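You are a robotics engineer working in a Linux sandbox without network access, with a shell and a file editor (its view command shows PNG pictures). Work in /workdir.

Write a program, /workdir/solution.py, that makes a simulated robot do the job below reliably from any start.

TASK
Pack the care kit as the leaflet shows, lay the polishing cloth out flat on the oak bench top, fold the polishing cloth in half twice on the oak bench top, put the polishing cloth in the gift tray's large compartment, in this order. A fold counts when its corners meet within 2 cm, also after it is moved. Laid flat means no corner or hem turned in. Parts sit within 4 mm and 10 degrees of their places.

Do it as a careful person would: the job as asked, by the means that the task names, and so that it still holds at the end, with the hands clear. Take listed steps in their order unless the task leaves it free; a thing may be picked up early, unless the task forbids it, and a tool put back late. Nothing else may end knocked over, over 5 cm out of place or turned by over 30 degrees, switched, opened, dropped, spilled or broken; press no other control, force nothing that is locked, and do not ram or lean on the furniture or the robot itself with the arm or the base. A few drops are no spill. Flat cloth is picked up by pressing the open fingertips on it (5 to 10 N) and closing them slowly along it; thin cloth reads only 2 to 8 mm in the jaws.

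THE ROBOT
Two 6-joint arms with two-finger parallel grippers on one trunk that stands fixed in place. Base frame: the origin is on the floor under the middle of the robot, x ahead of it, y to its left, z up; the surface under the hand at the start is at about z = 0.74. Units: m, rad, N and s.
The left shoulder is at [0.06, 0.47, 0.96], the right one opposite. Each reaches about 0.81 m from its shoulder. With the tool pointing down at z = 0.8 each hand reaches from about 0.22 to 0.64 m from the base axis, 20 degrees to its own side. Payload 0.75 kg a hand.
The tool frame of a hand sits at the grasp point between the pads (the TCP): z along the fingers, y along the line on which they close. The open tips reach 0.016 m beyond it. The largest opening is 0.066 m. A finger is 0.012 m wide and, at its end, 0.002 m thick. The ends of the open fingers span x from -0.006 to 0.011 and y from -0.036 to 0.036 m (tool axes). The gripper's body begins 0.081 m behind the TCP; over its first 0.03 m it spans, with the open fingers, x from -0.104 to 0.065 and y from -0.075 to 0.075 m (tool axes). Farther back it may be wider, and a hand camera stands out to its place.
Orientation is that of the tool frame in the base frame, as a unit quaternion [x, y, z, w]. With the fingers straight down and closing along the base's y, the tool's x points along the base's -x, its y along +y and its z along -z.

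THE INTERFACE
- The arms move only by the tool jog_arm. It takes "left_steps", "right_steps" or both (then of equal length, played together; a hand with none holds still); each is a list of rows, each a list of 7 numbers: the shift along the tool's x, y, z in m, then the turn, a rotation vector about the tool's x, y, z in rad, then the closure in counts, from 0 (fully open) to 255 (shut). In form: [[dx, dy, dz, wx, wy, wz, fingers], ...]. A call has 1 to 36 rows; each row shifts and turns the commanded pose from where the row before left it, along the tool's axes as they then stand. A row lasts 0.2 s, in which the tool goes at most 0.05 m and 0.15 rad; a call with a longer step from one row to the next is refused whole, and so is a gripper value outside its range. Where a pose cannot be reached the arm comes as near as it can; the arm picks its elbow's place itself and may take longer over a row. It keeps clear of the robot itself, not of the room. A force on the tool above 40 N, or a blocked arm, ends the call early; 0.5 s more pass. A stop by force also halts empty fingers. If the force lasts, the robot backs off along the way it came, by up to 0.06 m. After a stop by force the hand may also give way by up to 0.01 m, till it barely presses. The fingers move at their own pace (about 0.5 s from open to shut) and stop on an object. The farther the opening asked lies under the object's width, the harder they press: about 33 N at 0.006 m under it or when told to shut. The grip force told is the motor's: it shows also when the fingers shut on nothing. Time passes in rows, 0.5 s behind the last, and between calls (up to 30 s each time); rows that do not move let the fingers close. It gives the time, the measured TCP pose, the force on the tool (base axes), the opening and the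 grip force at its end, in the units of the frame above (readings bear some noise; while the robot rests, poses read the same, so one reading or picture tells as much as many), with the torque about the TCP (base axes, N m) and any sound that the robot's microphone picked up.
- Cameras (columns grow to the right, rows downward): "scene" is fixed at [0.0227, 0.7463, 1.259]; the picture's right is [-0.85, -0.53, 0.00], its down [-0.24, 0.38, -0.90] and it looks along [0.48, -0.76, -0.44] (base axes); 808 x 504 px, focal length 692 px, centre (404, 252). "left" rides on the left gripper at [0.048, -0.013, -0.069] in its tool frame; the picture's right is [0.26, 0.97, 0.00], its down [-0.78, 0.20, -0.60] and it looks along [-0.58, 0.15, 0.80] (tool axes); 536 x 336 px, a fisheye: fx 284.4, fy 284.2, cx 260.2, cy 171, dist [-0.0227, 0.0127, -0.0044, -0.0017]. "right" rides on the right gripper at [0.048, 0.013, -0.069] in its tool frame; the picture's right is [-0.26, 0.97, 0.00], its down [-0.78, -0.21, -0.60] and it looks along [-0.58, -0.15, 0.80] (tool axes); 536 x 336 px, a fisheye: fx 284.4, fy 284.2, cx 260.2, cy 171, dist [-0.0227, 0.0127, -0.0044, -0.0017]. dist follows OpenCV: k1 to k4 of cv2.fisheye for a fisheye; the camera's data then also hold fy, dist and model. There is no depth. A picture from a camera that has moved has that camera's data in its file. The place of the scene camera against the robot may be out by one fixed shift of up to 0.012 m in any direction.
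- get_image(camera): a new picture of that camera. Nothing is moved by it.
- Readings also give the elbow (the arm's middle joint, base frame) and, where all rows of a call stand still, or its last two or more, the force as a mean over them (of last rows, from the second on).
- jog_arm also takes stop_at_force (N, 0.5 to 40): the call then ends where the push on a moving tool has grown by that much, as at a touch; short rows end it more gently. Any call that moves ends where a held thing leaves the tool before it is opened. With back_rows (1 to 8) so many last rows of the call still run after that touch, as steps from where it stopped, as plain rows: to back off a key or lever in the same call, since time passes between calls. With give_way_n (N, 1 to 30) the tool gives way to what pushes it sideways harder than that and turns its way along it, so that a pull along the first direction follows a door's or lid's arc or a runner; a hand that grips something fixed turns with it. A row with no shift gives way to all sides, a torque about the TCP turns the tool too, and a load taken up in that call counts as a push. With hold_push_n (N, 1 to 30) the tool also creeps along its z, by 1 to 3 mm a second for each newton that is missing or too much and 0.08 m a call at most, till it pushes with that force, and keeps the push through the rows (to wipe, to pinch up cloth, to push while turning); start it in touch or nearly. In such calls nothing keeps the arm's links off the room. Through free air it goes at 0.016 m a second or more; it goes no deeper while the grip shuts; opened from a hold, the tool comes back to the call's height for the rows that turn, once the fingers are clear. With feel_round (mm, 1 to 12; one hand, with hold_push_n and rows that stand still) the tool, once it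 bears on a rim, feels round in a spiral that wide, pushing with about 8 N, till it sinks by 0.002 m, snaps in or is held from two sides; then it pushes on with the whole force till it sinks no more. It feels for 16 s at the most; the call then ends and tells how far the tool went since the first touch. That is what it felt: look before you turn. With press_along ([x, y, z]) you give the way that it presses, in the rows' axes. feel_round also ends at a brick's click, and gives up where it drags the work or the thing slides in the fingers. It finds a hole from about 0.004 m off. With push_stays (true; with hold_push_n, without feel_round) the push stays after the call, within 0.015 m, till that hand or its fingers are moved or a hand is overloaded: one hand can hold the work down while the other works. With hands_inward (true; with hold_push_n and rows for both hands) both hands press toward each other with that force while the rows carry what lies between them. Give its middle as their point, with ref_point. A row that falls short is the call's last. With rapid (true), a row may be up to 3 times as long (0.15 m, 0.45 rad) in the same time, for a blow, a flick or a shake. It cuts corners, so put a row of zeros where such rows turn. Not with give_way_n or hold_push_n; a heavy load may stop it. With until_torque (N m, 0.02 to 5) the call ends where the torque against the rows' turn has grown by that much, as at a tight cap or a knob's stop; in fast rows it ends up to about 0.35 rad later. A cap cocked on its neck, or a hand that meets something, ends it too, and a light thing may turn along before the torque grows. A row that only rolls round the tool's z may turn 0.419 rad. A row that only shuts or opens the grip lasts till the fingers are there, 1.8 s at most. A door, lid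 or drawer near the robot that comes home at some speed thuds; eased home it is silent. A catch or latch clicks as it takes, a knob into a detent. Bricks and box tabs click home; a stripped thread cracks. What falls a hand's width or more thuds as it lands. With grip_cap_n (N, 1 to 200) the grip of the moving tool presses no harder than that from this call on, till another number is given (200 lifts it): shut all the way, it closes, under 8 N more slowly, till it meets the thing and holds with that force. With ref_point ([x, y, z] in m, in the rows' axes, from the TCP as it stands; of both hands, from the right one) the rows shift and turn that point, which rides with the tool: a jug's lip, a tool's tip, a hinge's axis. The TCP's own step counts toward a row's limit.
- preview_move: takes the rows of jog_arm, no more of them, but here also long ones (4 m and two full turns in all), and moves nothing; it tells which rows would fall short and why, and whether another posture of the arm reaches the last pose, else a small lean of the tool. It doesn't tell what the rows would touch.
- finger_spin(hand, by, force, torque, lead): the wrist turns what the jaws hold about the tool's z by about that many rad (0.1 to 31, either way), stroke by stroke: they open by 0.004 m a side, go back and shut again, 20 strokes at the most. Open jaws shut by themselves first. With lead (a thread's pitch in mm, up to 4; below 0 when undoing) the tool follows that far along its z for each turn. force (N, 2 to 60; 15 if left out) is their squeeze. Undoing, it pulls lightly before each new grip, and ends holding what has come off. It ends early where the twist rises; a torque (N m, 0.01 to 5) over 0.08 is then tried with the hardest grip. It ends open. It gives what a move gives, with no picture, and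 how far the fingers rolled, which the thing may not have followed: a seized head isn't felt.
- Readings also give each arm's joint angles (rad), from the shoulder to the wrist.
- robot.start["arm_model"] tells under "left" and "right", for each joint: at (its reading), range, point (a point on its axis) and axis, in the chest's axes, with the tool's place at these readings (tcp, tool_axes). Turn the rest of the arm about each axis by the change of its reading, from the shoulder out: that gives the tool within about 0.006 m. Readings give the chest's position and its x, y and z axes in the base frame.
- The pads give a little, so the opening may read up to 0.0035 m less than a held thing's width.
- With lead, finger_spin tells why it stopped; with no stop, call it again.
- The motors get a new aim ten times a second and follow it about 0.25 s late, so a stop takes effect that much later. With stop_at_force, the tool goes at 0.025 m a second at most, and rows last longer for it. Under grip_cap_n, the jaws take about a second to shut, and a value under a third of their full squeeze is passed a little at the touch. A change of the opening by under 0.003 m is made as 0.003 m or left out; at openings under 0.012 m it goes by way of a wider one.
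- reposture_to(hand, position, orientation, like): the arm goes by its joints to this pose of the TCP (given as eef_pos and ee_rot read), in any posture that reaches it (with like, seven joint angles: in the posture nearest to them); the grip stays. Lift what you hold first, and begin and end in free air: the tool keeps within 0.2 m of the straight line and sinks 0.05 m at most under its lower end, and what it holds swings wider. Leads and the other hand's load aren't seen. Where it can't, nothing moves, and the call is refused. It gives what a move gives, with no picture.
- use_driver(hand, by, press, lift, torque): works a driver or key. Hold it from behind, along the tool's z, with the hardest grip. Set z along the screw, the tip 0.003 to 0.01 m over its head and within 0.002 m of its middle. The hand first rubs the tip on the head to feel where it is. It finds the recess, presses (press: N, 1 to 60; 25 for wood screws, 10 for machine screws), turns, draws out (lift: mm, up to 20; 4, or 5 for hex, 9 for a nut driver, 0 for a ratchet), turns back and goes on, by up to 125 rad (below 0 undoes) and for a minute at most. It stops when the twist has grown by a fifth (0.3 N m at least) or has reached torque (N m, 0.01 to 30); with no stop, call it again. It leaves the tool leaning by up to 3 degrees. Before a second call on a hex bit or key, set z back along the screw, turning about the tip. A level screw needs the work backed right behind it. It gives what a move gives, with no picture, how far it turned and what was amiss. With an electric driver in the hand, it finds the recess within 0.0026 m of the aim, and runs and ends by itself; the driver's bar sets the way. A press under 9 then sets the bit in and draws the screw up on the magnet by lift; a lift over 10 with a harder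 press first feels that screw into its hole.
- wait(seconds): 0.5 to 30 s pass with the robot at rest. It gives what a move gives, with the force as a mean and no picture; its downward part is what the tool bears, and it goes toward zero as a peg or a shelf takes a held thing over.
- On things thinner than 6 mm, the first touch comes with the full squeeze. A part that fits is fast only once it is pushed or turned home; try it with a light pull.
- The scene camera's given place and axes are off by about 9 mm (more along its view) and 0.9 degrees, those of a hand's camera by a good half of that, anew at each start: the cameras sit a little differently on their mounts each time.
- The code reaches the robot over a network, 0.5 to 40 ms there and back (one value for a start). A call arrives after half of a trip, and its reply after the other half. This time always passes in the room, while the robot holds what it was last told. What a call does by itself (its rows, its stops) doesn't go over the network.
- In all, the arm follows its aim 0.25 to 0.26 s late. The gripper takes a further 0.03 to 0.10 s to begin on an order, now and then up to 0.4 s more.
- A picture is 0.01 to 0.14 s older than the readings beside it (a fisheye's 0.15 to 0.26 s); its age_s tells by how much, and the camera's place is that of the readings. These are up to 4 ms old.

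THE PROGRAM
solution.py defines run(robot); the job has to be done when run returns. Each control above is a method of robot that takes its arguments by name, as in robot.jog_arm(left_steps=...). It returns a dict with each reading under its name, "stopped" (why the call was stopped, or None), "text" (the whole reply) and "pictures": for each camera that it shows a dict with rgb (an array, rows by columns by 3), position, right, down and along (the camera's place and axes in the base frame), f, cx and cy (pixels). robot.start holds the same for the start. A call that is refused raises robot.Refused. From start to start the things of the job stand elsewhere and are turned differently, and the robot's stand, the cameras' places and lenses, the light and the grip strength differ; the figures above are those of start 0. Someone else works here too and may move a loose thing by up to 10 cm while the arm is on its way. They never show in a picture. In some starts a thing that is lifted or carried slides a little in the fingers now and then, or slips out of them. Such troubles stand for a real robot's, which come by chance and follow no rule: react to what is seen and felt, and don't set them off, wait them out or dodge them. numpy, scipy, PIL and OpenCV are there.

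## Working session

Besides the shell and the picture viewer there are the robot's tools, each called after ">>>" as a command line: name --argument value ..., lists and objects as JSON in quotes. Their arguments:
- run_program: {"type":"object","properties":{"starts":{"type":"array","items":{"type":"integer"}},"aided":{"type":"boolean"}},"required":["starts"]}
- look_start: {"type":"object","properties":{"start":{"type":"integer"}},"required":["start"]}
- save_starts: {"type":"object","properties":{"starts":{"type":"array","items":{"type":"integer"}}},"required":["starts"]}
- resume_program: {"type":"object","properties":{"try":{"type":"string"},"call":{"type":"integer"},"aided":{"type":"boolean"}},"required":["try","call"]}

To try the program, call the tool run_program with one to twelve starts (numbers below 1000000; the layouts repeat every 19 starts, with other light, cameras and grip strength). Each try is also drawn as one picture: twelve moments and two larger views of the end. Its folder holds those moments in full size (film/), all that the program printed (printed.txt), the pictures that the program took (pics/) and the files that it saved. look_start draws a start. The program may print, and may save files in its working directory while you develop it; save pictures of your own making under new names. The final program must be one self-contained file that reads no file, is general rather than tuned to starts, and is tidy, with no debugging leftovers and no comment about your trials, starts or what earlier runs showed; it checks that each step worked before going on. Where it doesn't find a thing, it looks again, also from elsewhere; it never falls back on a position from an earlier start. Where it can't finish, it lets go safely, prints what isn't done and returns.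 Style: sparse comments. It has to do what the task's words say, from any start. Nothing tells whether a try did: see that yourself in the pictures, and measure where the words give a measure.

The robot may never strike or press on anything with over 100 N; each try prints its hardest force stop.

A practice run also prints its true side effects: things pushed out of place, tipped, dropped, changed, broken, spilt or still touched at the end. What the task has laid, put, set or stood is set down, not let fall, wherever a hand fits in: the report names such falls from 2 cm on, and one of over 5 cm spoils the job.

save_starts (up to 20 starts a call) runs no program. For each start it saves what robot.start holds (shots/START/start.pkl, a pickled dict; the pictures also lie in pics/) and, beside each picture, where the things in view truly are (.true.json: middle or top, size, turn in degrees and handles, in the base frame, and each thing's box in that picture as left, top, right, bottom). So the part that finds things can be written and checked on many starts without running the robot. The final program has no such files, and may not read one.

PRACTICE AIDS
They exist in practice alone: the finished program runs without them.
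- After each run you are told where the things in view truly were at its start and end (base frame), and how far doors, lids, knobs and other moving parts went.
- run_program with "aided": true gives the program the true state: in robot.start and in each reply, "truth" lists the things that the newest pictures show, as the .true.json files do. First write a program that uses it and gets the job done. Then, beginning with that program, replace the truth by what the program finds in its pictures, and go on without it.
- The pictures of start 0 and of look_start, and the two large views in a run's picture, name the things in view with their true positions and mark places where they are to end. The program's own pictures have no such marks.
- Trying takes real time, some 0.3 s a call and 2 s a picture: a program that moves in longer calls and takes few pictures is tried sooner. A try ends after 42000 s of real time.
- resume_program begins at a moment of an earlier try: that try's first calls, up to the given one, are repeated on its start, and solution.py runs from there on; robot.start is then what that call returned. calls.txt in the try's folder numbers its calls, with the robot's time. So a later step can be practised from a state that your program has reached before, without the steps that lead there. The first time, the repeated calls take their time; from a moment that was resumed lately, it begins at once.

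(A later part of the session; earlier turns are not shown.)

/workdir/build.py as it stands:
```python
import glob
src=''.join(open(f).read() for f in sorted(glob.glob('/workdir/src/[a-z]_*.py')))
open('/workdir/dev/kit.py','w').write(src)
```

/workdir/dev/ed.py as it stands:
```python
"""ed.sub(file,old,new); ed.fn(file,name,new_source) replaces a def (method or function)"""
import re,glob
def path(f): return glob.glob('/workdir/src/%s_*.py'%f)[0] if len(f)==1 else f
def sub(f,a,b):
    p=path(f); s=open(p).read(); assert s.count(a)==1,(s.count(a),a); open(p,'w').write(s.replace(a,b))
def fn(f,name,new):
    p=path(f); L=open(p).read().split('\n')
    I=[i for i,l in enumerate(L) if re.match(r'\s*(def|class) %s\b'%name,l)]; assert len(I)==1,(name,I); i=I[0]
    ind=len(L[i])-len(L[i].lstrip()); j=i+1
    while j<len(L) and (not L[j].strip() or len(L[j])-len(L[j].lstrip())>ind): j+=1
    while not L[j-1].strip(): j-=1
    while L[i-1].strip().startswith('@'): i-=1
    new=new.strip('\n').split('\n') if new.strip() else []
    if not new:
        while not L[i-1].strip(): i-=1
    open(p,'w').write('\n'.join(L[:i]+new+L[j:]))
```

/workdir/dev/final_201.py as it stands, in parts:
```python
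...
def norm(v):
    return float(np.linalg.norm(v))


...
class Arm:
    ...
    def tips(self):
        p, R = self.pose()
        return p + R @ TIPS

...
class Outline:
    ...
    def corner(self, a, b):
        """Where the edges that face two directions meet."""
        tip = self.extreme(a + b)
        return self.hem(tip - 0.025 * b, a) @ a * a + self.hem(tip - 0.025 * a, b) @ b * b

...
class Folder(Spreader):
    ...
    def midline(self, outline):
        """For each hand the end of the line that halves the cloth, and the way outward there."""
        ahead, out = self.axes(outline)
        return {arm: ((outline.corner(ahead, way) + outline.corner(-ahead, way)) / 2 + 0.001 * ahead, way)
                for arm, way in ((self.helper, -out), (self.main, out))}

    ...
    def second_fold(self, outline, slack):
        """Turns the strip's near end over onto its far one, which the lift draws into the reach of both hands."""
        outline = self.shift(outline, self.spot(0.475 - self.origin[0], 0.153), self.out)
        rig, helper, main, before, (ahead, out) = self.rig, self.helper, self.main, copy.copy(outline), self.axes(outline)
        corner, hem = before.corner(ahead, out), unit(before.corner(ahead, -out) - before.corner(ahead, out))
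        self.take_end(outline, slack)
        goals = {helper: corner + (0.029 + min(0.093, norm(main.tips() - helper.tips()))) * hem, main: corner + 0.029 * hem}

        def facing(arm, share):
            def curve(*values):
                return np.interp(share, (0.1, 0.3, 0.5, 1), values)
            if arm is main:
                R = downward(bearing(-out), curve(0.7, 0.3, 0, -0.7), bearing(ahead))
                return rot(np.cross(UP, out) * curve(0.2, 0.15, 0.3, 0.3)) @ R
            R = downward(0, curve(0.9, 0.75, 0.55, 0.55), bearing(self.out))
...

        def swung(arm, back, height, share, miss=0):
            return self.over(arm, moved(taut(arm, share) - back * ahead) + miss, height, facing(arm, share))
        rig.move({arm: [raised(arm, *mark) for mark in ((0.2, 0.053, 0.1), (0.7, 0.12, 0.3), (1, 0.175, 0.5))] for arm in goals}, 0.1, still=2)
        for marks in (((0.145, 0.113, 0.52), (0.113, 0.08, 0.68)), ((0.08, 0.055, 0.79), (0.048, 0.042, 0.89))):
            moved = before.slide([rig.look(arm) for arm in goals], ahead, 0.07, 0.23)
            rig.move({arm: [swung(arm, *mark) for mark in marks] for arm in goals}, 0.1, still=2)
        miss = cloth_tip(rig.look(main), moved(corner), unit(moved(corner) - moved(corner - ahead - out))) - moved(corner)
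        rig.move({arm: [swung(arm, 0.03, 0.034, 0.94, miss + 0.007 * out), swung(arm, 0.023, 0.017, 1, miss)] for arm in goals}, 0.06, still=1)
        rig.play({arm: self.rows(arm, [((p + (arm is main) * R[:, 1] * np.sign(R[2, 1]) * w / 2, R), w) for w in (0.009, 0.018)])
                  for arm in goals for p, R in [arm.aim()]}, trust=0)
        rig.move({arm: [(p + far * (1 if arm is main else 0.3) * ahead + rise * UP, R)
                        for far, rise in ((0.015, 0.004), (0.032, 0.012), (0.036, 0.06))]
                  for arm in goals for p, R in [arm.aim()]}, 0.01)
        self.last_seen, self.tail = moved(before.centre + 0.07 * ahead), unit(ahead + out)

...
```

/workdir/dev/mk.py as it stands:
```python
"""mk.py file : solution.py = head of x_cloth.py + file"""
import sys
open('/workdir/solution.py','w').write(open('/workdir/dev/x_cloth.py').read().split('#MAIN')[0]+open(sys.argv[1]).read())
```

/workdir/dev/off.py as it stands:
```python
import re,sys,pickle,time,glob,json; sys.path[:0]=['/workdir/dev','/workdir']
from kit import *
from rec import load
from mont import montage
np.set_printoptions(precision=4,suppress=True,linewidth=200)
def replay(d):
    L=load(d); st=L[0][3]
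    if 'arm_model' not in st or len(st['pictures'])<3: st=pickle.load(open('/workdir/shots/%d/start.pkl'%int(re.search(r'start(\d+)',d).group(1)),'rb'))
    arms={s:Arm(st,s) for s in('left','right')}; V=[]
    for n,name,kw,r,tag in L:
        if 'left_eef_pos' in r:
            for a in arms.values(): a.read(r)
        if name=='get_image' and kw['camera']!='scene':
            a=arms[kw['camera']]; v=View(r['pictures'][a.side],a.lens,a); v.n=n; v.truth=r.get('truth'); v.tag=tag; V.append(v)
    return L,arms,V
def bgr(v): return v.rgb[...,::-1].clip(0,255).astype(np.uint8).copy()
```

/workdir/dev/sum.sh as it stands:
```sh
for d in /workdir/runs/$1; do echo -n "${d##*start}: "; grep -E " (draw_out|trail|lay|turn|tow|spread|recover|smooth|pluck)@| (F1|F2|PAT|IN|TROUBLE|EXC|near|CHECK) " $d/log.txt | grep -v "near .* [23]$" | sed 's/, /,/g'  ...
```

```bash
cd /workdir/dev; cat n7.py; python3 n7.py 187 | tail -18;  python3 n7.py 201 | tail -18
```

```text
"""n7.py RUNS: mean/sd of corners rel. c0 at F2, PAT, turned, final (first attempts)"""
from off import *
import t1
S={k:[] for k in ('F2','PAT','TURN','END')}
for d in t1.dirs(sys.argv[1:]):
    T=open(d+'/log.txt').read().split('\n')
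    if sum(' F1 ' in l for l in T)!=1: continue
    cs=lambda l:np.array(eval(re.search(r'\[\[\S*\]\]',l).group(0))); row=[]
    for k,ls in (('F2',[T[i-1] for i,l in enumerate(T) if ' F2 ' in l]),('PAT',[T[i-1] for i,l in enumerate(T) if ' PAT ' in l]),('TURN',[l for l in T if ' shift@' in l][1:]),('END',[T[i-1] for i,l in enumerate(T) if ' IN ' in l])):
        if ls: c=cs(ls[-1]); S[k].append(c[[3,2,1]]-c[0]); row.append(round(max(norm(a-b) for a in c for b in c)))
    print(t1.nm(d),row,end=' ')
print()
for k,v in S.items():
    if v: print(k,len(v),'c3,c2,c1:',np.mean(v,0).round().astype(int).tolist(),np.std(v,0).round().astype(int).tolist())
187_211 [14, 14, 15, 13] 187_212 [14, 14, 14, 14] 187_216 [11, 11, 13, 11] 187_217 [11, 12, 12, 18] 187_218 [9, 9, 9, 9] 187_219 [16, 16, 16, 16] 187_220 [20, 10, 9, 10] 187_221 [22, 21, 22, 25] 187_222 [26, 27, 21, 23] 187_223 [11, 11, 13, 8] 
F2 10 c3,c2,c1: [[0, 7, 3], [-2, 3, 5], [-2, 2, 10]] [[3, 4, 1], [8, 4, 3], [8, 4, 5]]
PAT 10 c3,c2,c1: [[0, 7, 2], [-2, 2, 3], [-2, 1, 8]] [[3, 4, 1], [9, 4, 2], [8, 4, 3]]
TURN 10 c3,c2,c1: [[7, 1, 2], [1, 3, 4], [0, 3, 8]] [[4, 4, 1], [4, 7, 2], [4, 7, 3]]
END 10 c3,c2,c1: [[7, 0, 2], [0, 0, 3], [0, 1, 7]] [[3, 3, 1], [4, 9, 2], [4, 8, 2]]
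201_213 [10, 9, 8, 10] 201_224 [13, 11, 12, 11] 201_225 [11, 11, 13, 11] 201_226 [13, 13, 13, 11] 201_227 [16, 16, 17, 16] 201_228 [14, 14, 15, 18] 201_229 [15, 18, 18, 18] 201_230 [16, 16, 17, 16] 201_231 [10, 9, 10, 8] 201_232 [8, 10, 10, 10] 201_233 [18, 17, 20, 17] 201_234 [12, 12, 13, 12] 
F2 12 c3,c2,c1: [[0, 6, 2], [-4, -1, 3], [-4, -2, 9]] [[2, 1, 1], [4, 4, 1], [4, 3, 2]]
PAT 12 c3,c2,c1: [[1, 6, 2], [-4, -1, 3], [-4, -3, 8]] [[2, 1, 0], [4, 4, 1], [4, 3, 2]]
TURN 12 c3,c2,c1: [[6, 1, 2], [-2, 4, 3], [-4, 4, 8]] [[1, 2, 0], [4, 4, 1], [3, 3, 2]]
END 12 c3,c2,c1: [[7, -1, 2], [-2, 6, 3], [-3, 3, 7]] [[1, 2, 0], [4, 3, 1], [4, 3, 2]]
```

```bash
cd /workdir/dev; python3 - <<'EOF'
from ed import *
sub('m','''        return {arm: ((outline.corner(ahead, way) + outline.corner(-ahead, way)) / 2 + 0.001 * ahead, way)
                for arm, way in ((self.helper, -out), (self.main, out))}''','''        return {arm: ((outline.corner(ahead, way) + outline.corner(-ahead, way)) / 2 + lead * ahead, way)
                for arm, way, lead in ((self.helper, -out, 0.001), (self.main, out, 0.003))}''')
sub('m','goals = {helper: corner + (0.029 + min(0.093, norm(main.tips() - helper.tips()))) * hem, main: corner + 0.029 * hem}','goals = {helper: corner + (0.031 + min(0.093, norm(main.tips() - helper.tips()))) * hem, main: corner + 0.031 * hem}')
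sub('m','swung(arm, 0.03, 0.034, 0.94, miss + 0.007 * out), swung(arm, 0.023, 0.017, 1, miss)','swung(arm, 0.028, 0.034, 0.94, miss + 0.007 * out), swung(arm, 0.02, 0.017, 1, miss)')
EOF
python3 ../build.py; python3 mk.py x_job.py
```

```text
(no output)
```

>>> run_program --starts '[235,236,237,238,239,240,241,242,243,244,245,246]' --aided true

```text
start 235: the program ran to its end; ended at 890 s after 494 calls; force stops 0; side effects: none; picture: runs/202_start235/film.png
truly, at the start (base frame, m): silver dip jar middle [0.443, 0.265, 0.772], turned -90.0 degrees; gem wash bottle middle [0.558, 0.294, 0.786], turned 25.0 degrees; rouge stick middle [0.544, 0.214, 0.772], turned -174.0 degrees; polish stick middle [0.38, 0.206, 0.77], turned 6.0 degrees; buffing block middle [0.326, 0.265, 0.771], turned -90.0 degrees; polishing cloth middle [0.691, -0.315, 0.759], its own corners [[0.796, -0.241, 0.781], [0.616, -0.22, 0.745], [0.582, -0.377, 0.745], [0.764, -0.387, 0.747]], 40% lying open; oak bench top top [0.645, 0.085, 0.74], turned -90.0 degrees; gift tray's large compartment top [0.396, 0.085, 0.745], turned -90.0 degrees; care goods board middle [0.44, 0.265, 0.744], turned -90.0 degrees; gift tray middle [0.43, 0.085, 0.753], turned -90.0 degrees
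truly, at the end (base frame, m): silver dip jar middle [0.518, 0.128, 0.769], turned -126.0 degrees; gem wash bottle middle [0.517, 0.077, 0.783], turned -14.0 degrees; rouge stick middle [0.518, 0.175, 0.777], turned 152.0 degrees; polish stick middle [0.518, -0.005, 0.777], turned 39.0 degrees; buffing block middle [0.518, 0.035, 0.768], turned -88.0 degrees; polishing cloth middle [0.387, 0.062, 0.749], its own corners [[0.32, -0.002, 0.746], [0.319, -0.008, 0.752], [0.32, -0.003, 0.749], [0.326, -0.003, 0.748]], 27% lying open; oak bench top top [0.645, 0.085, 0.74], turned -90.0 degrees; gift tray's large compartment top [0.394, 0.085, 0.745], turned -90.0 degrees; care goods board middle [0.44, 0.265, 0.744], turned -90.0 degrees; teal t-shirt middle [0.627, 0.63, 0.766], its own corners (two of the hem, then the upper outer ends) [[0.604, 0.685, 0.746], [0.651, 0.66, 0.742], [0.593, 0.621, 0.741], [0.773, 0.632, 0.747]], the middle of its top edge [0.665, 0.591, 0.742], 20% lying open

start 236: the program ran to its end; ended at 1147 s after 648 calls; force stops 0; side effects: none; picture: runs/202_start236/film.png
truly, at the start (base frame, m): silver dip jar middle [0.456, 0.273, 0.772], turned -86.0 degrees; gem wash bottle middle [0.516, 0.283, 0.786], turned 179.0 degrees; rouge stick middle [0.637, 0.207, 0.75], turned -170.0 degrees; polish stick middle [0.403, 0.286, 0.78], turned 180.0 degrees; buffing block middle [0.294, 0.279, 0.769], turned -131.0 degrees; polishing cloth middle [0.633, -0.456, 0.759], its own corners [[0.699, -0.346, 0.781], [0.526, -0.401, 0.745], [0.559, -0.557, 0.745], [0.73, -0.493, 0.747]], 40% lying open; oak bench top top [0.645, 0.085, 0.74], turned -90.0 degrees; gift tray's large compartment top [0.395, 0.085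, 0.745], turned -90.0 degrees; gift tray middle [0.43, 0.085, 0.753], turned -90.0 degrees; care goods board middle [0.453, 0.272, 0.744], turned -86.0 degrees
truly, at the end (base frame, m): silver dip jar middle [0.519, 0.129, 0.769], turned -107.0 degrees; gem wash bottle middle [0.518, 0.079, 0.783], turned 132.0 degrees; rouge stick middle [0.519, 0.175, 0.777], turned -143.0 degrees; polish stick middle [0.52, -0.005, 0.777], turned 94.0 degrees; buffing block middle [0.519, 0.034, 0.768], turned -89.0 degrees; polishing cloth middle [0.396, 0.091, 0.75], its own corners [[0.354, 0.01, 0.746], [0.331, 0.032, 0.757], [0.33, 0.019, 0.748], [0.327, 0.022, 0.746]], 28% lying open; oak bench top top [0.645, 0.085, 0.74], turned -90.0 degrees; gift tray's large compartment top [0.395, 0.086, 0.745], turned -90.0 degrees; care goods board middle [0.453, 0.272, 0.744], turned -86.0 degrees; small basket middle [0.625, -0.455, 0.77], turned -79.0 degrees

start 237: the program ran to its end; ended at 927 s after 531 calls; force stops 0; side effects: none; picture: runs/202_start237/film.png
truly, at the start (base frame, m): silver dip jar middle [0.3, 0.265, 0.772], turned 167.0 degrees; gem wash bottle middle [0.578, 0.233, 0.786], turned 119.0 degrees; rouge stick middle [0.497, 0.294, 0.78], turned 12.0 degrees; polish stick middle [0.57, 0.352, 0.75], turned 1.0 degrees; buffing block middle [0.378, 0.333, 0.751], turned -90.0 degrees; polishing cloth middle [0.505, -0.325, 0.759], its own corners [[0.587, -0.227, 0.781], [0.408, -0.253, 0.745], [0.416, -0.413, 0.745], [0.595, -0.376, 0.747]], 40% lying open; oak bench top top [0.645, 0.085, 0.74], turned -90.0 degrees; gift tray's large compartment top [0.396, 0.085, 0.745], turned -90.0 degrees; gift tray middle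 [0.43, 0.085, 0.753], turned -90.0 degrees; care goods board middle [0.44, 0.265, 0.744], turned -90.0 degrees
truly, at the end (base frame, m): silver dip jar middle [0.519, 0.129, 0.769], turned -122.0 degrees; gem wash bottle middle [0.519, 0.078, 0.783], turned 91.0 degrees; rouge stick middle [0.518, 0.175, 0.777], turned -25.0 degrees; polish stick middle [0.52, -0.006, 0.777], turned -133.0 degrees; buffing block middle [0.519, 0.035, 0.768], turned -90.0 degrees; polishing cloth middle [0.386, 0.08, 0.75], its own corners [[0.315, 0.015, 0.746], [0.319, 0.02, 0.755], [0.32, 0.018, 0.75], [0.321, 0.014, 0.749]], 25% lying open; oak bench top top [0.645, 0.085, 0.74], turned -90.0 degrees; gift tray's large compartment top [0.395, 0.084, 0.745], turned -90.0 degrees; small basket middle [0.501, -0.328, 0.77], turned -87.0 degrees; care goods board middle [0.44, 0.265, 0.744], turned -90.0 degrees; teal t-shirt middle [0.627, 0.63, 0.766], its own corners (two of the hem, then the upper outer ends) [[0.604, 0.685, 0.746], [0.651, 0.66, 0.742], [0.593, 0.621, 0.741], [0.773, 0.632, 0.747]], the middle of its top edge [0.665, 0.591, 0.742], 20% lying open

start 238: the program ran to its end; ended at 898 s after 495 calls; force stops 0; side effects: none; picture: runs/202_start238/film.png
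truly, at the start (base frame, m): silver dip jar middle [0.447, 0.243, 0.772], turned -78.0 degrees; gem wash bottle middle [0.627, 0.261, 0.756], turned 88.0 degrees; rouge stick middle [0.301, 0.342, 0.75], turned 0.0 degrees; polish stick middle [0.315, 0.206, 0.77], turned 113.0 degrees; buffing block middle [0.326, 0.265, 0.771], turned -90.0 degrees; polishing cloth middle [0.592, -0.406, 0.759], its own corners [[0.633, -0.285, 0.781], [0.475, -0.374, 0.745], [0.54, -0.52, 0.745], [0.694, -0.422, 0.747]], 40% lying open; oak bench top top [0.645, 0.085, 0.74], turned -90.0 degrees; gift tray's large compartment top [0.396, 0.085, 0.745], turned -90.0 degrees; gift tray middle [0.43, 0.085, 0.753], turned -90.0 degrees; care goods board middle [0.44, 0.265, 0.744], turned -90.0 degrees
truly, at the end (base frame, m): silver dip jar middle [0.519, 0.127, 0.769], turned -87.0 degrees; gem wash bottle middle [0.519, 0.076, 0.783], turned -36.0 degrees; rouge stick middle [0.519, 0.174, 0.777], turned 121.0 degrees; polish stick middle [0.52, -0.005, 0.777], turned 148.0 degrees; buffing block middle [0.52, 0.035, 0.768], turned 91.0 degrees; polishing cloth middle [0.389, 0.072, 0.75], its own corners [[0.318, 0.012, 0.746], [0.316, 0.009, 0.756], [0.318, 0.011, 0.751], [0.323, 0.012, 0.748]], 26% lying open; oak bench top top [0.645, 0.085, 0.74], turned -90.0 degrees; gift tray's large compartment top [0.395, 0.084, 0.745], turned -90.0 degrees; care goods board middle [0.437, 0.266, 0.744], turned -90.0 degrees; small basket middle [0.586, -0.409, 0.77], turned -67.0 degrees; teal t-shirt middle [0.627, 0.63, 0.766], its own corners (two of the hem, then the upper outer ends) [[0.604, 0.685, 0.746], [0.651, 0.66, 0.742], [0.593, 0.621, 0.741], [0.773, 0.632,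 0.747]], the middle of its top edge [0.665, 0.591, 0.742], 20% lying open

start 239: the program ran to its end; ended at 841 s after 479 calls; force stops 0; side effects: none; picture: runs/202_start239/film.png
truly, at the start (base frame, m): silver dip jar middle [0.449, 0.317, 0.768], turned -91.0 degrees; gem wash bottle middle [0.508, 0.237, 0.786], turned 137.0 degrees; rouge stick middle [0.498, 0.298, 0.78], turned -154.0 degrees; polish stick middle [0.386, 0.204, 0.771], turned -105.0 degrees; buffing block middle [0.285, 0.256, 0.768], turned -104.0 degrees; polishing cloth middle [0.662, -0.488, 0.759], its own corners [[0.777, -0.434, 0.781], [0.604, -0.381, 0.745], [0.543, -0.529, 0.745], [0.72, -0.573, 0.747]], 41% lying open; oak bench top top [0.645, 0.085, 0.74], turned -90.0 degrees; gift tray's large compartment top [0.396, 0.085, 0.745], turned -90.0 degrees; care goods board middle [0.448, 0.265, 0.744], turned -88.0 degrees; gift tray middle [0.43, 0.085, 0.753], turned -90.0 degrees
truly, at the end (base frame, m): silver dip jar middle [0.518, 0.129, 0.769], turned -51.0 degrees; gem wash bottle middle [0.519, 0.079, 0.783], turned 121.0 degrees; rouge stick middle [0.519, 0.175, 0.777], turned 179.0 degrees; polish stick middle [0.517, -0.005, 0.777], turned -71.0 degrees; buffing block middle [0.519, 0.035, 0.768], turned 90.0 degrees; polishing cloth middle [0.398, 0.08, 0.749], its own corners [[0.335, 0.008, 0.746], [0.337, 0.009, 0.753], [0.335, 0.013, 0.752], [0.341, 0.011, 0.749]], 26% lying open; oak bench top top [0.645, 0.085, 0.74], turned -90.0 degrees; gift tray's large compartment top [0.395, 0.085, 0.745], turned -90.0 degrees; care goods board middle [0.448, 0.265, 0.744], turned -88.0 degrees; small basket middle [0.659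, -0.482, 0.77], turned -113.0 degrees

start 240: the program ran to its end; ended at 917 s after 528 calls; force stops 0; side effects: none; picture: runs/202_start240/film.png
truly, at the start (base frame, m): silver dip jar middle [0.455, 0.251, 0.772], turned -118.0 degrees; gem wash bottle middle [0.636, 0.232, 0.755], turned -93.0 degrees; rouge stick middle [0.391, 0.206, 0.769], turned 108.0 degrees; polish stick middle [0.277, 0.283, 0.772], turned 47.0 degrees; buffing block middle [0.34, 0.316, 0.768], turned -17.0 degrees; polishing cloth middle [0.514, -0.402, 0.759], its own corners [[0.621, -0.333, 0.781], [0.442, -0.304, 0.745], [0.402, -0.459, 0.745], [0.583, -0.478, 0.747]], 41% lying open; oak bench top top [0.645, 0.085, 0.74], turned -90.0 degrees; gift tray's large compartment top [0.395, 0.085, 0.745], turned -90.0 degrees; gift tray middle [0.43, 0.085, 0.753], turned -90.0 degrees; care goods board middle [0.44, 0.265, 0.744], turned -90.0 degrees; small basket middle [0.51, -0.4, 0.77], turned -105.0 degrees
truly, at the end (base frame, m): silver dip jar middle [0.519, 0.128, 0.769], turned -141.0 degrees; gem wash bottle middle [0.519, 0.078, 0.783], turned 145.0 degrees; rouge stick middle [0.518, 0.174, 0.777], turned 151.0 degrees; polish stick middle [0.52, -0.006, 0.777], turned 99.0 degrees; buffing block middle [0.52, 0.034, 0.768], turned -90.0 degrees; polishing cloth middle [0.389, 0.076, 0.749], its own corners [[0.317, 0.011, 0.746], [0.325, 0.011, 0.752], [0.327, 0.011, 0.749], [0.324, 0.012, 0.748]], 26% lying open; oak bench top top [0.645, 0.085, 0.74], turned -90.0 degrees; gift tray's large compartment top [0.396, 0.084, 0.745], turned -90.0 degrees; small basket middle [0.506, -0.399, 0.77], turned -105.0 degrees; care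 goods board middle [0.44, 0.265, 0.744], turned -90.0 degrees

start 241: the program ran to its end; ended at 1084 s after 596 calls; force stops 0; side effects: none; picture: runs/202_start241/film.png
truly, at the start (base frame, m): silver dip jar middle [0.489, 0.235, 0.772], turned 81.0 degrees; gem wash bottle middle [0.398, 0.267, 0.786], turned -148.0 degrees; rouge stick middle [0.336, 0.341, 0.75], turned 180.0 degrees; polish stick middle [0.285, 0.35, 0.75], turned 6.0 degrees; buffing block middle [0.326, 0.265, 0.771], turned -90.0 degrees; polishing cloth middle [0.705, -0.418, 0.759], its own corners [[0.786, -0.319, 0.781], [0.607, -0.347, 0.745], [0.616, -0.507, 0.745], [0.795, -0.469, 0.747]], 40% lying open; oak bench top top [0.645, 0.085, 0.74], turned -90.0 degrees; gift tray's large compartment top [0.396, 0.085, 0.745], turned -90.0 degrees; gift tray middle [0.43, 0.085, 0.753], turned -90.0 degrees; care goods board middle [0.44, 0.265, 0.744], turned -90.0 degrees
truly, at the end (base frame, m): silver dip jar middle [0.52, 0.127, 0.769], turned 61.0 degrees; gem wash bottle middle [0.52, 0.078, 0.783], turned 151.0 degrees; rouge stick middle [0.52, 0.175, 0.777], turned 14.0 degrees; polish stick middle [0.519, -0.005, 0.777], turned 118.0 degrees; buffing block middle [0.521, 0.033, 0.768], turned 90.0 degrees; polishing cloth middle [0.397, 0.07, 0.751], its own corners [[0.332, 0.002, 0.746], [0.331, 0.0, 0.75], [0.327, 0.015, 0.747], [0.339, 0.004, 0.748]], 26% lying open; oak bench top top [0.645, 0.085, 0.74], turned -90.0 degrees; gift tray's large compartment top [0.396, 0.084, 0.745], turned -90.0 degrees; care goods board middle [0.44, 0.265, 0.744], turned -90.0 degrees; teal t-shirt middle [0.627, 0.63, 0.766], its own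 corners (two of the hem, then the upper outer ends) [[0.604, 0.685, 0.746], [0.651, 0.66, 0.742], [0.593, 0.621, 0.741], [0.773, 0.632, 0.747]], the middle of its top edge [0.665, 0.591, 0.742], 20% lying open

start 242: the program ran to its end; ended at 885 s after 493 calls; force stops 0; side effects: none; picture: runs/202_start242/film.png
truly, at the start (base frame, m): silver dip jar middle [0.396, 0.267, 0.772], turned -87.0 degrees; gem wash bottle middle [0.567, 0.206, 0.755], turned 38.0 degrees; rouge stick middle [0.412, 0.22, 0.772], turned -92.0 degrees; polish stick middle [0.295, 0.251, 0.78], turned 23.0 degrees; buffing block middle [0.489, 0.278, 0.771], turned -87.0 degrees; polishing cloth middle [0.67, -0.454, 0.759], its own corners [[0.745, -0.351, 0.781], [0.568, -0.389, 0.745], [0.587, -0.548, 0.745], [0.763, -0.5, 0.747]], 39% lying open; oak bench top top [0.595, 0.085, 0.74], turned -90.0 degrees; gift tray's large compartment top [0.346, 0.085, 0.745], turned -90.0 degrees; gift tray middle [0.38, 0.085, 0.753], turned -90.0 degrees; care goods board middle [0.393, 0.267, 0.744], turned -87.0 degrees; care kit leaflet middle [0.716, 0.157, 0.873], turned -87.0 degrees
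truly, at the end (base frame, m): silver dip jar middle [0.469, 0.126, 0.769], turned -46.0 degrees; gem wash bottle middle [0.471, 0.076, 0.783], turned 15.0 degrees; rouge stick middle [0.469, 0.173, 0.777], turned -100.0 degrees; polish stick middle [0.47, -0.007, 0.777], turned -51.0 degrees; buffing block middle [0.469, 0.032, 0.768], turned -90.0 degrees; polishing cloth middle [0.34, 0.079, 0.75], its own corners [[0.268, 0.016, 0.746], [0.268, 0.018, 0.751], [0.269, 0.022, 0.749], [0.274, 0.016, 0.748]], 26% lying open; oak bench top top [0.595, 0.085, 0.74], turned -90.0 degrees; gift tray's large compartment top [0.346, 0.083, 0.745], turned -90.0 degrees; care goods board middle [0.392, 0.269, 0.744], turned -87.0 degrees; teal t-shirt middle [0.577, 0.63, 0.766], its own corners (two of the hem, then the upper outer ends) [[0.554, 0.685, 0.746], [0.601, 0.66, 0.742], [0.543, 0.621, 0.741], [0.723, 0.632, 0.747]], the middle of its top edge [0.615, 0.591, 0.742], 20% lying open; small basket middle [0.661, -0.453, 0.77], turned -83.0 degrees; gift tray middle [0.38, 0.083, 0.753], turned -90.0 degrees

start 243: the program ran to its end; ended at 1676 s after 886 calls; force stops 0; side effects: none; picture: runs/202_start243/film.png
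truly, at the start (base frame, m): silver dip jar middle [0.51, 0.313, 0.769], turned 91.0 degrees; gem wash bottle middle [0.389, 0.298, 0.786], turned 175.0 degrees; rouge stick middle [0.514, 0.249, 0.78], turned 118.0 degrees; polish stick middle [0.433, 0.285, 0.78], turned -125.0 degrees; buffing block middle [0.267, 0.323, 0.751], turned -74.0 degrees; polishing cloth middle [0.49, -0.396, 0.759], its own corners [[0.601, -0.333, 0.781], [0.424, -0.295, 0.745], [0.375, -0.447, 0.745], [0.555, -0.476, 0.747]], 40% lying open; oak bench top top [0.645, 0.085, 0.74], turned -90.0 degrees; gift tray's large compartment top [0.396, 0.085, 0.745], turned -90.0 degrees; small basket middle [0.487, -0.394, 0.77], turned -108.0 degrees; gift tray middle [0.43, 0.085, 0.753], turned -90.0 degrees; teal t-shirt middle [0.627, 0.63, 0.766], its own corners (two of the hem, then the upper outer ends) [[0.604, 0.685, 0.746], [0.651, 0.66, 0.742], [0.593, 0.621, 0.741], [0.773, 0.632, 0.747]], the middle of its top edge [0.665, 0.591, 0.742], 20% lying open
truly, at the end (base frame, m): silver dip jar middle [0.518, 0.13, 0.769], turned -51.0 degrees; gem wash bottle middle [0.518, 0.08, 0.783], turned -144.0 degrees; rouge stick middle [0.518, 0.176, 0.777], turned 84.0 degrees; polish stick middle [0.518, -0.004, 0.777], turned -13.0 degrees; buffing block middle [0.518, 0.036, 0.768], turned 90.0 degrees; polishing cloth middle [0.475, -0.203, 0.742], its own corners [[0.341, -0.095, 0.741], [0.606, -0.074, 0.762], [0.602, -0.347, 0.741], [0.326, -0.32, 0.741]], 95% lying open; oak bench top top [0.645, 0.085, 0.74], turned -90.0 degrees; gift tray's large compartment top [0.394, 0.086, 0.745], turned -90.0 degrees; small basket middle [0.484, -0.394, 0.771], turned -108.0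 degrees; care goods board middle [0.442, 0.274, 0.744], turned -98.0 degrees
Not done: folding the cloth and putting it in the tray (the cloth does not lie flat)

start 244: the program ran to its end; ended at 864 s after 485 calls; force stops 0; side effects: none; picture: runs/202_start244/film.png
truly, at the start (base frame, m): silver dip jar middle [0.446, 0.282, 0.772], turned -124.0 degrees; gem wash bottle middle [0.578, 0.291, 0.786], turned -110.0 degrees; rouge stick middle [0.343, 0.338, 0.75], turned 179.0 degrees; polish stick middle [0.526, 0.342, 0.75], turned 180.0 degrees; buffing block middle [0.306, 0.265, 0.771], turned 180.0 degrees; polishing cloth middle [0.532, -0.412, 0.759], its own corners [[0.575, -0.292, 0.781], [0.416, -0.378, 0.745], [0.477, -0.525, 0.745], [0.633, -0.431, 0.747]], 40% lying open; oak bench top top [0.645, 0.085, 0.74], turned -90.0 degrees; gift tray's large compartment top [0.396, 0.085, 0.745], turned -90.0 degrees; gift tray middle [0.43, 0.085, 0.753], turned -90.0 degrees; care goods board middle [0.444, 0.26, 0.744], turned -90.0 degrees; small basket middle [0.528, -0.413, 0.77], turned -67.0 degrees
truly, at the end (base frame, m): silver dip jar middle [0.517, 0.138, 0.769], turned -163.0 degrees; gem wash bottle middle [0.517, 0.086, 0.783], turned -141.0 degrees; rouge stick middle [0.516, 0.184, 0.777], turned 52.0 degrees; polish stick middle [0.521, 0.003, 0.777], turned -60.0 degrees; buffing block middle [0.519, 0.042, 0.768], turned -88.0 degrees; polishing cloth middle [0.396, 0.088, 0.75], its own corners [[0.331, 0.019, 0.746], [0.329, 0.023, 0.753], [0.328, 0.028, 0.749], [0.337, 0.019, 0.748]], 26% lying open; oak bench top top [0.645, 0.085, 0.74], turned -90.0 degrees; gift tray's large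 compartment top [0.394, 0.09, 0.745], turned -89.0 degrees; small basket middle [0.528, -0.415, 0.77], turned -67.0 degrees; care goods board middle [0.444, 0.26, 0.744], turned -90.0 degrees

start 245: the program ran to its end; ended at 895 s after 508 calls; force stops 0; side effects: none; picture: runs/202_start245/film.png
truly, at the start (base frame, m): silver dip jar middle [0.481, 0.285, 0.772], turned -170.0 degrees; gem wash bottle middle [0.542, 0.253, 0.786], turned 158.0 degrees; rouge stick middle [0.394, 0.254, 0.78], turned 77.0 degrees; polish stick middle [0.351, 0.206, 0.77], turned -150.0 degrees; buffing block middle [0.337, 0.291, 0.771], turned -96.0 degrees; polishing cloth middle [0.512, -0.339, 0.759], its own corners [[0.617, -0.265, 0.781], [0.437, -0.245, 0.745], [0.404, -0.401, 0.745], [0.586, -0.412, 0.747]], 40% lying open; oak bench top top [0.645, 0.085, 0.74], turned -90.0 degrees; gift tray's large compartment top [0.396, 0.085, 0.745], turned -90.0 degrees; gift tray middle [0.43, 0.085, 0.753], turned -90.0 degrees; care goods board middle [0.44, 0.265, 0.744], turned -90.0 degrees; small basket middle [0.509, -0.337, 0.77], turned -102.0 degrees
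truly, at the end (base frame, m): silver dip jar middle [0.518, 0.128, 0.769], turned 155.0 degrees; gem wash bottle middle [0.519, 0.076, 0.783], turned 132.0 degrees; rouge stick middle [0.518, 0.174, 0.777], turned 42.0 degrees; polish stick middle [0.52, -0.007, 0.777], turned -89.0 degrees; buffing block middle [0.519, 0.033, 0.768], turned 90.0 degrees; polishing cloth middle [0.392, 0.078, 0.75], its own corners [[0.323, 0.01, 0.747], [0.324, 0.015, 0.754], [0.324, 0.017, 0.752], [0.33, 0.01, 0.749]], 26% lying open; oak bench top top [0.645, 0.085, 0.74], turned -90.0 degrees; gift tray's large compartment top [0.395, 0.083, 0.745], turned -89.0 degrees; small basket middle [0.505, -0.342, 0.77], turned -102.0 degrees; care goods board middle [0.44, 0.265, 0.744], turned -90.0 degrees

start 246: the program ran to its end; ended at 866 s after 498 calls; force stops 0; side effects: none; picture: runs/202_start246/film.png
truly, at the start (base frame, m): silver dip jar middle [0.404, 0.25, 0.772], turned -83.0 degrees; gem wash bottle middle [0.462, 0.25, 0.786], turned 39.0 degrees; rouge stick middle [0.344, 0.35, 0.75], turned -1.0 degrees; polish stick middle [0.411, 0.314, 0.772], turned 106.0 degrees; buffing block middle [0.3, 0.213, 0.764], turned 91.0 degrees; polishing cloth middle [0.632, -0.434, 0.759], its own corners [[0.709, -0.332, 0.781], [0.531, -0.367, 0.745], [0.547, -0.526, 0.745], [0.723, -0.481, 0.747]], 41% lying open; oak bench top top [0.645, 0.085, 0.74], turned -90.0 degrees; gift tray's large compartment top [0.396, 0.085, 0.745], turned -90.0 degrees; care goods board middle [0.44, 0.265, 0.744], turned -90.0 degrees; gift tray middle [0.43, 0.085, 0.753], turned -90.0 degrees; care kit leaflet middle [0.777, 0.204, 0.873], turned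 -95.0 degrees
truly, at the end (base frame, m): silver dip jar middle [0.517, 0.13, 0.769], turned -114.0 degrees; gem wash bottle middle [0.516, 0.08, 0.783], turned -21.0 degrees; rouge stick middle [0.516, 0.175, 0.777], turned 138.0 degrees; polish stick middle [0.518, -0.004, 0.777], turned 158.0 degrees; buffing block middle [0.517, 0.036, 0.768], turned 90.0 degrees; polishing cloth middle [0.387, 0.073, 0.751], its own corners [[0.322, 0.002, 0.746], [0.317, 0.022, 0.753], [0.322, 0.01, 0.751], [0.316, 0.006, 0.75]], 26% lying open; oak bench top top [0.645, 0.085, 0.74], turned -90.0 degrees; gift tray's large compartment top [0.393, 0.087, 0.745], turned -90.0 degrees; care goods board middle [0.44, 0.265, 0.744], turned -90.0 degrees; small basket middle [0.624, -0.435, 0.77], turned -85.0 degrees
```

```bash
cd /workdir/dev; python3 n7.py 202; sh sum.sh '202_*236'; sh sum.sh '202_*241'; sh sum.sh '202_*243'; sh sum.sh '202_*246'
```

```text
202_235 [8, 9, 9, 9] 202_237 [10, 10, 9, 11] 202_238 [12, 11, 12, 11] 202_239 [11, 11, 11, 8] 202_240 [11, 10, 10, 10] 202_242 [7, 8, 9, 8] 202_244 [14, 13, 14, 13] 202_245 [9, 9, 9, 10] 202_246 [19, 19, 19, 22] 
F2 9 c3,c2,c1: [[-1, 5, 3], [-2, 2, 4], [-2, 1, 8]] [[3, 4, 1], [6, 4, 1], [7, 3, 2]]
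PAT 9 c3,c2,c1: [[-1, 4, 2], [-1, 1, 4], [-2, 0, 7]] [[3, 4, 1], [6, 4, 1], [7, 3, 1]]
TURN 9 c3,c2,c1: [[4, 2, 3], [0, 2, 4], [-1, 2, 7]] [[4, 2, 1], [4, 6, 1], [3, 7, 1]]
END 9 c3,c2,c1: [[5, 1, 2], [2, 4, 4], [1, 3, 7]] [[4, 2, 1], [4, 4, 1], [4, 7, 1]]
236: draw_out28 u29 w00 lay00 w99 FLAT.99(396,t642) {421  F1 [[4,10,-3],[-3,2,-5]]} u49 recover49 u50 w98 lay98 smooth98 w98 FLAT.98(514,t881) {539  F1 [[17,31,0],[8,4,-7]]} u54 {583  F2 [[-25,-24,0],[-20,-19,3],[-37,-17,16]] 41 44} {588  PAT [[-27,-25,0],[-21,-22,1],[-38,-18,14]] 42 44} u30 {617  IN [[-27,13,0],[-24,10,3],[-23,23,12]] 33 35} {627  IN [[-27,12,0],[-24,9,2],[-23,22,11]] 32 34} recover28 recover28 recover28 
241: draw_out34 u41 w99 lay99 w99 FLAT.99(344,t577) {371  F1 [[-1,-2,-5],[-8,3,-4]]} u51 recover51 u52 w00 lay00 w00 FLAT.00(460,t810) {487  F1 [[-5,-2,-3],[-6,5,-6]]} u51 {531  F2 [[-8,-2,1],[2,6,1],[-1,0,3]] 13 13} {536  PAT [[2,6,1],[-7,-2,2],[-1,-1,3]] 12 12} u25 {565  IN [[-5,13,0],[8,1,2],[0,-3,3]] 18 18} {575  IN [[-5,13,1],[7,2,2],[-1,-2,4]] 16 16} recover26 recover26 recover26 
243: draw_out33 u34 u34 w99 lay99 smooth99 pluck99 !pluck recover99 !pluck recover99 trail38 u39 w57 lay57 u57 u55 w90 lay90 w94 w92 smooth92 smooth93 smooth94 smooth94 smooth94 smooth95 smooth96 smooth96 w95 w95 smooth95 smooth94 smooth96 smooth96 w95 lay95 smooth96 smooth95 smooth95 smooth95 smooth96 smooth96 smooth96 w95 w95 smooth95 smooth96 smooth96 w93 lay93 smooth95 smooth95 smooth95 smooth95 smooth96 smooth95 !spread recover95 recover95 recover95 recover95 
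246: draw_out36 u39 w00 lay00 w00 FLAT.00(362,t591) {389  F1 [[8,18,-5],[1,2,-6]]} u51 {433  F2 [[-8,1,5],[-7,-7,5],[-18,2,7]] 18 19} {438  PAT [[-8,-7,4],[-9,1,5],[-18,2,7]] 18 19} u26 {467  IN [[0,7,5],[-6,4,5],[-4,21,7]] 21 22} {477  IN [[-6,4,4],[0,8,5],[-5,20,7]] 21 22} recover26 recover26 recover26 
```

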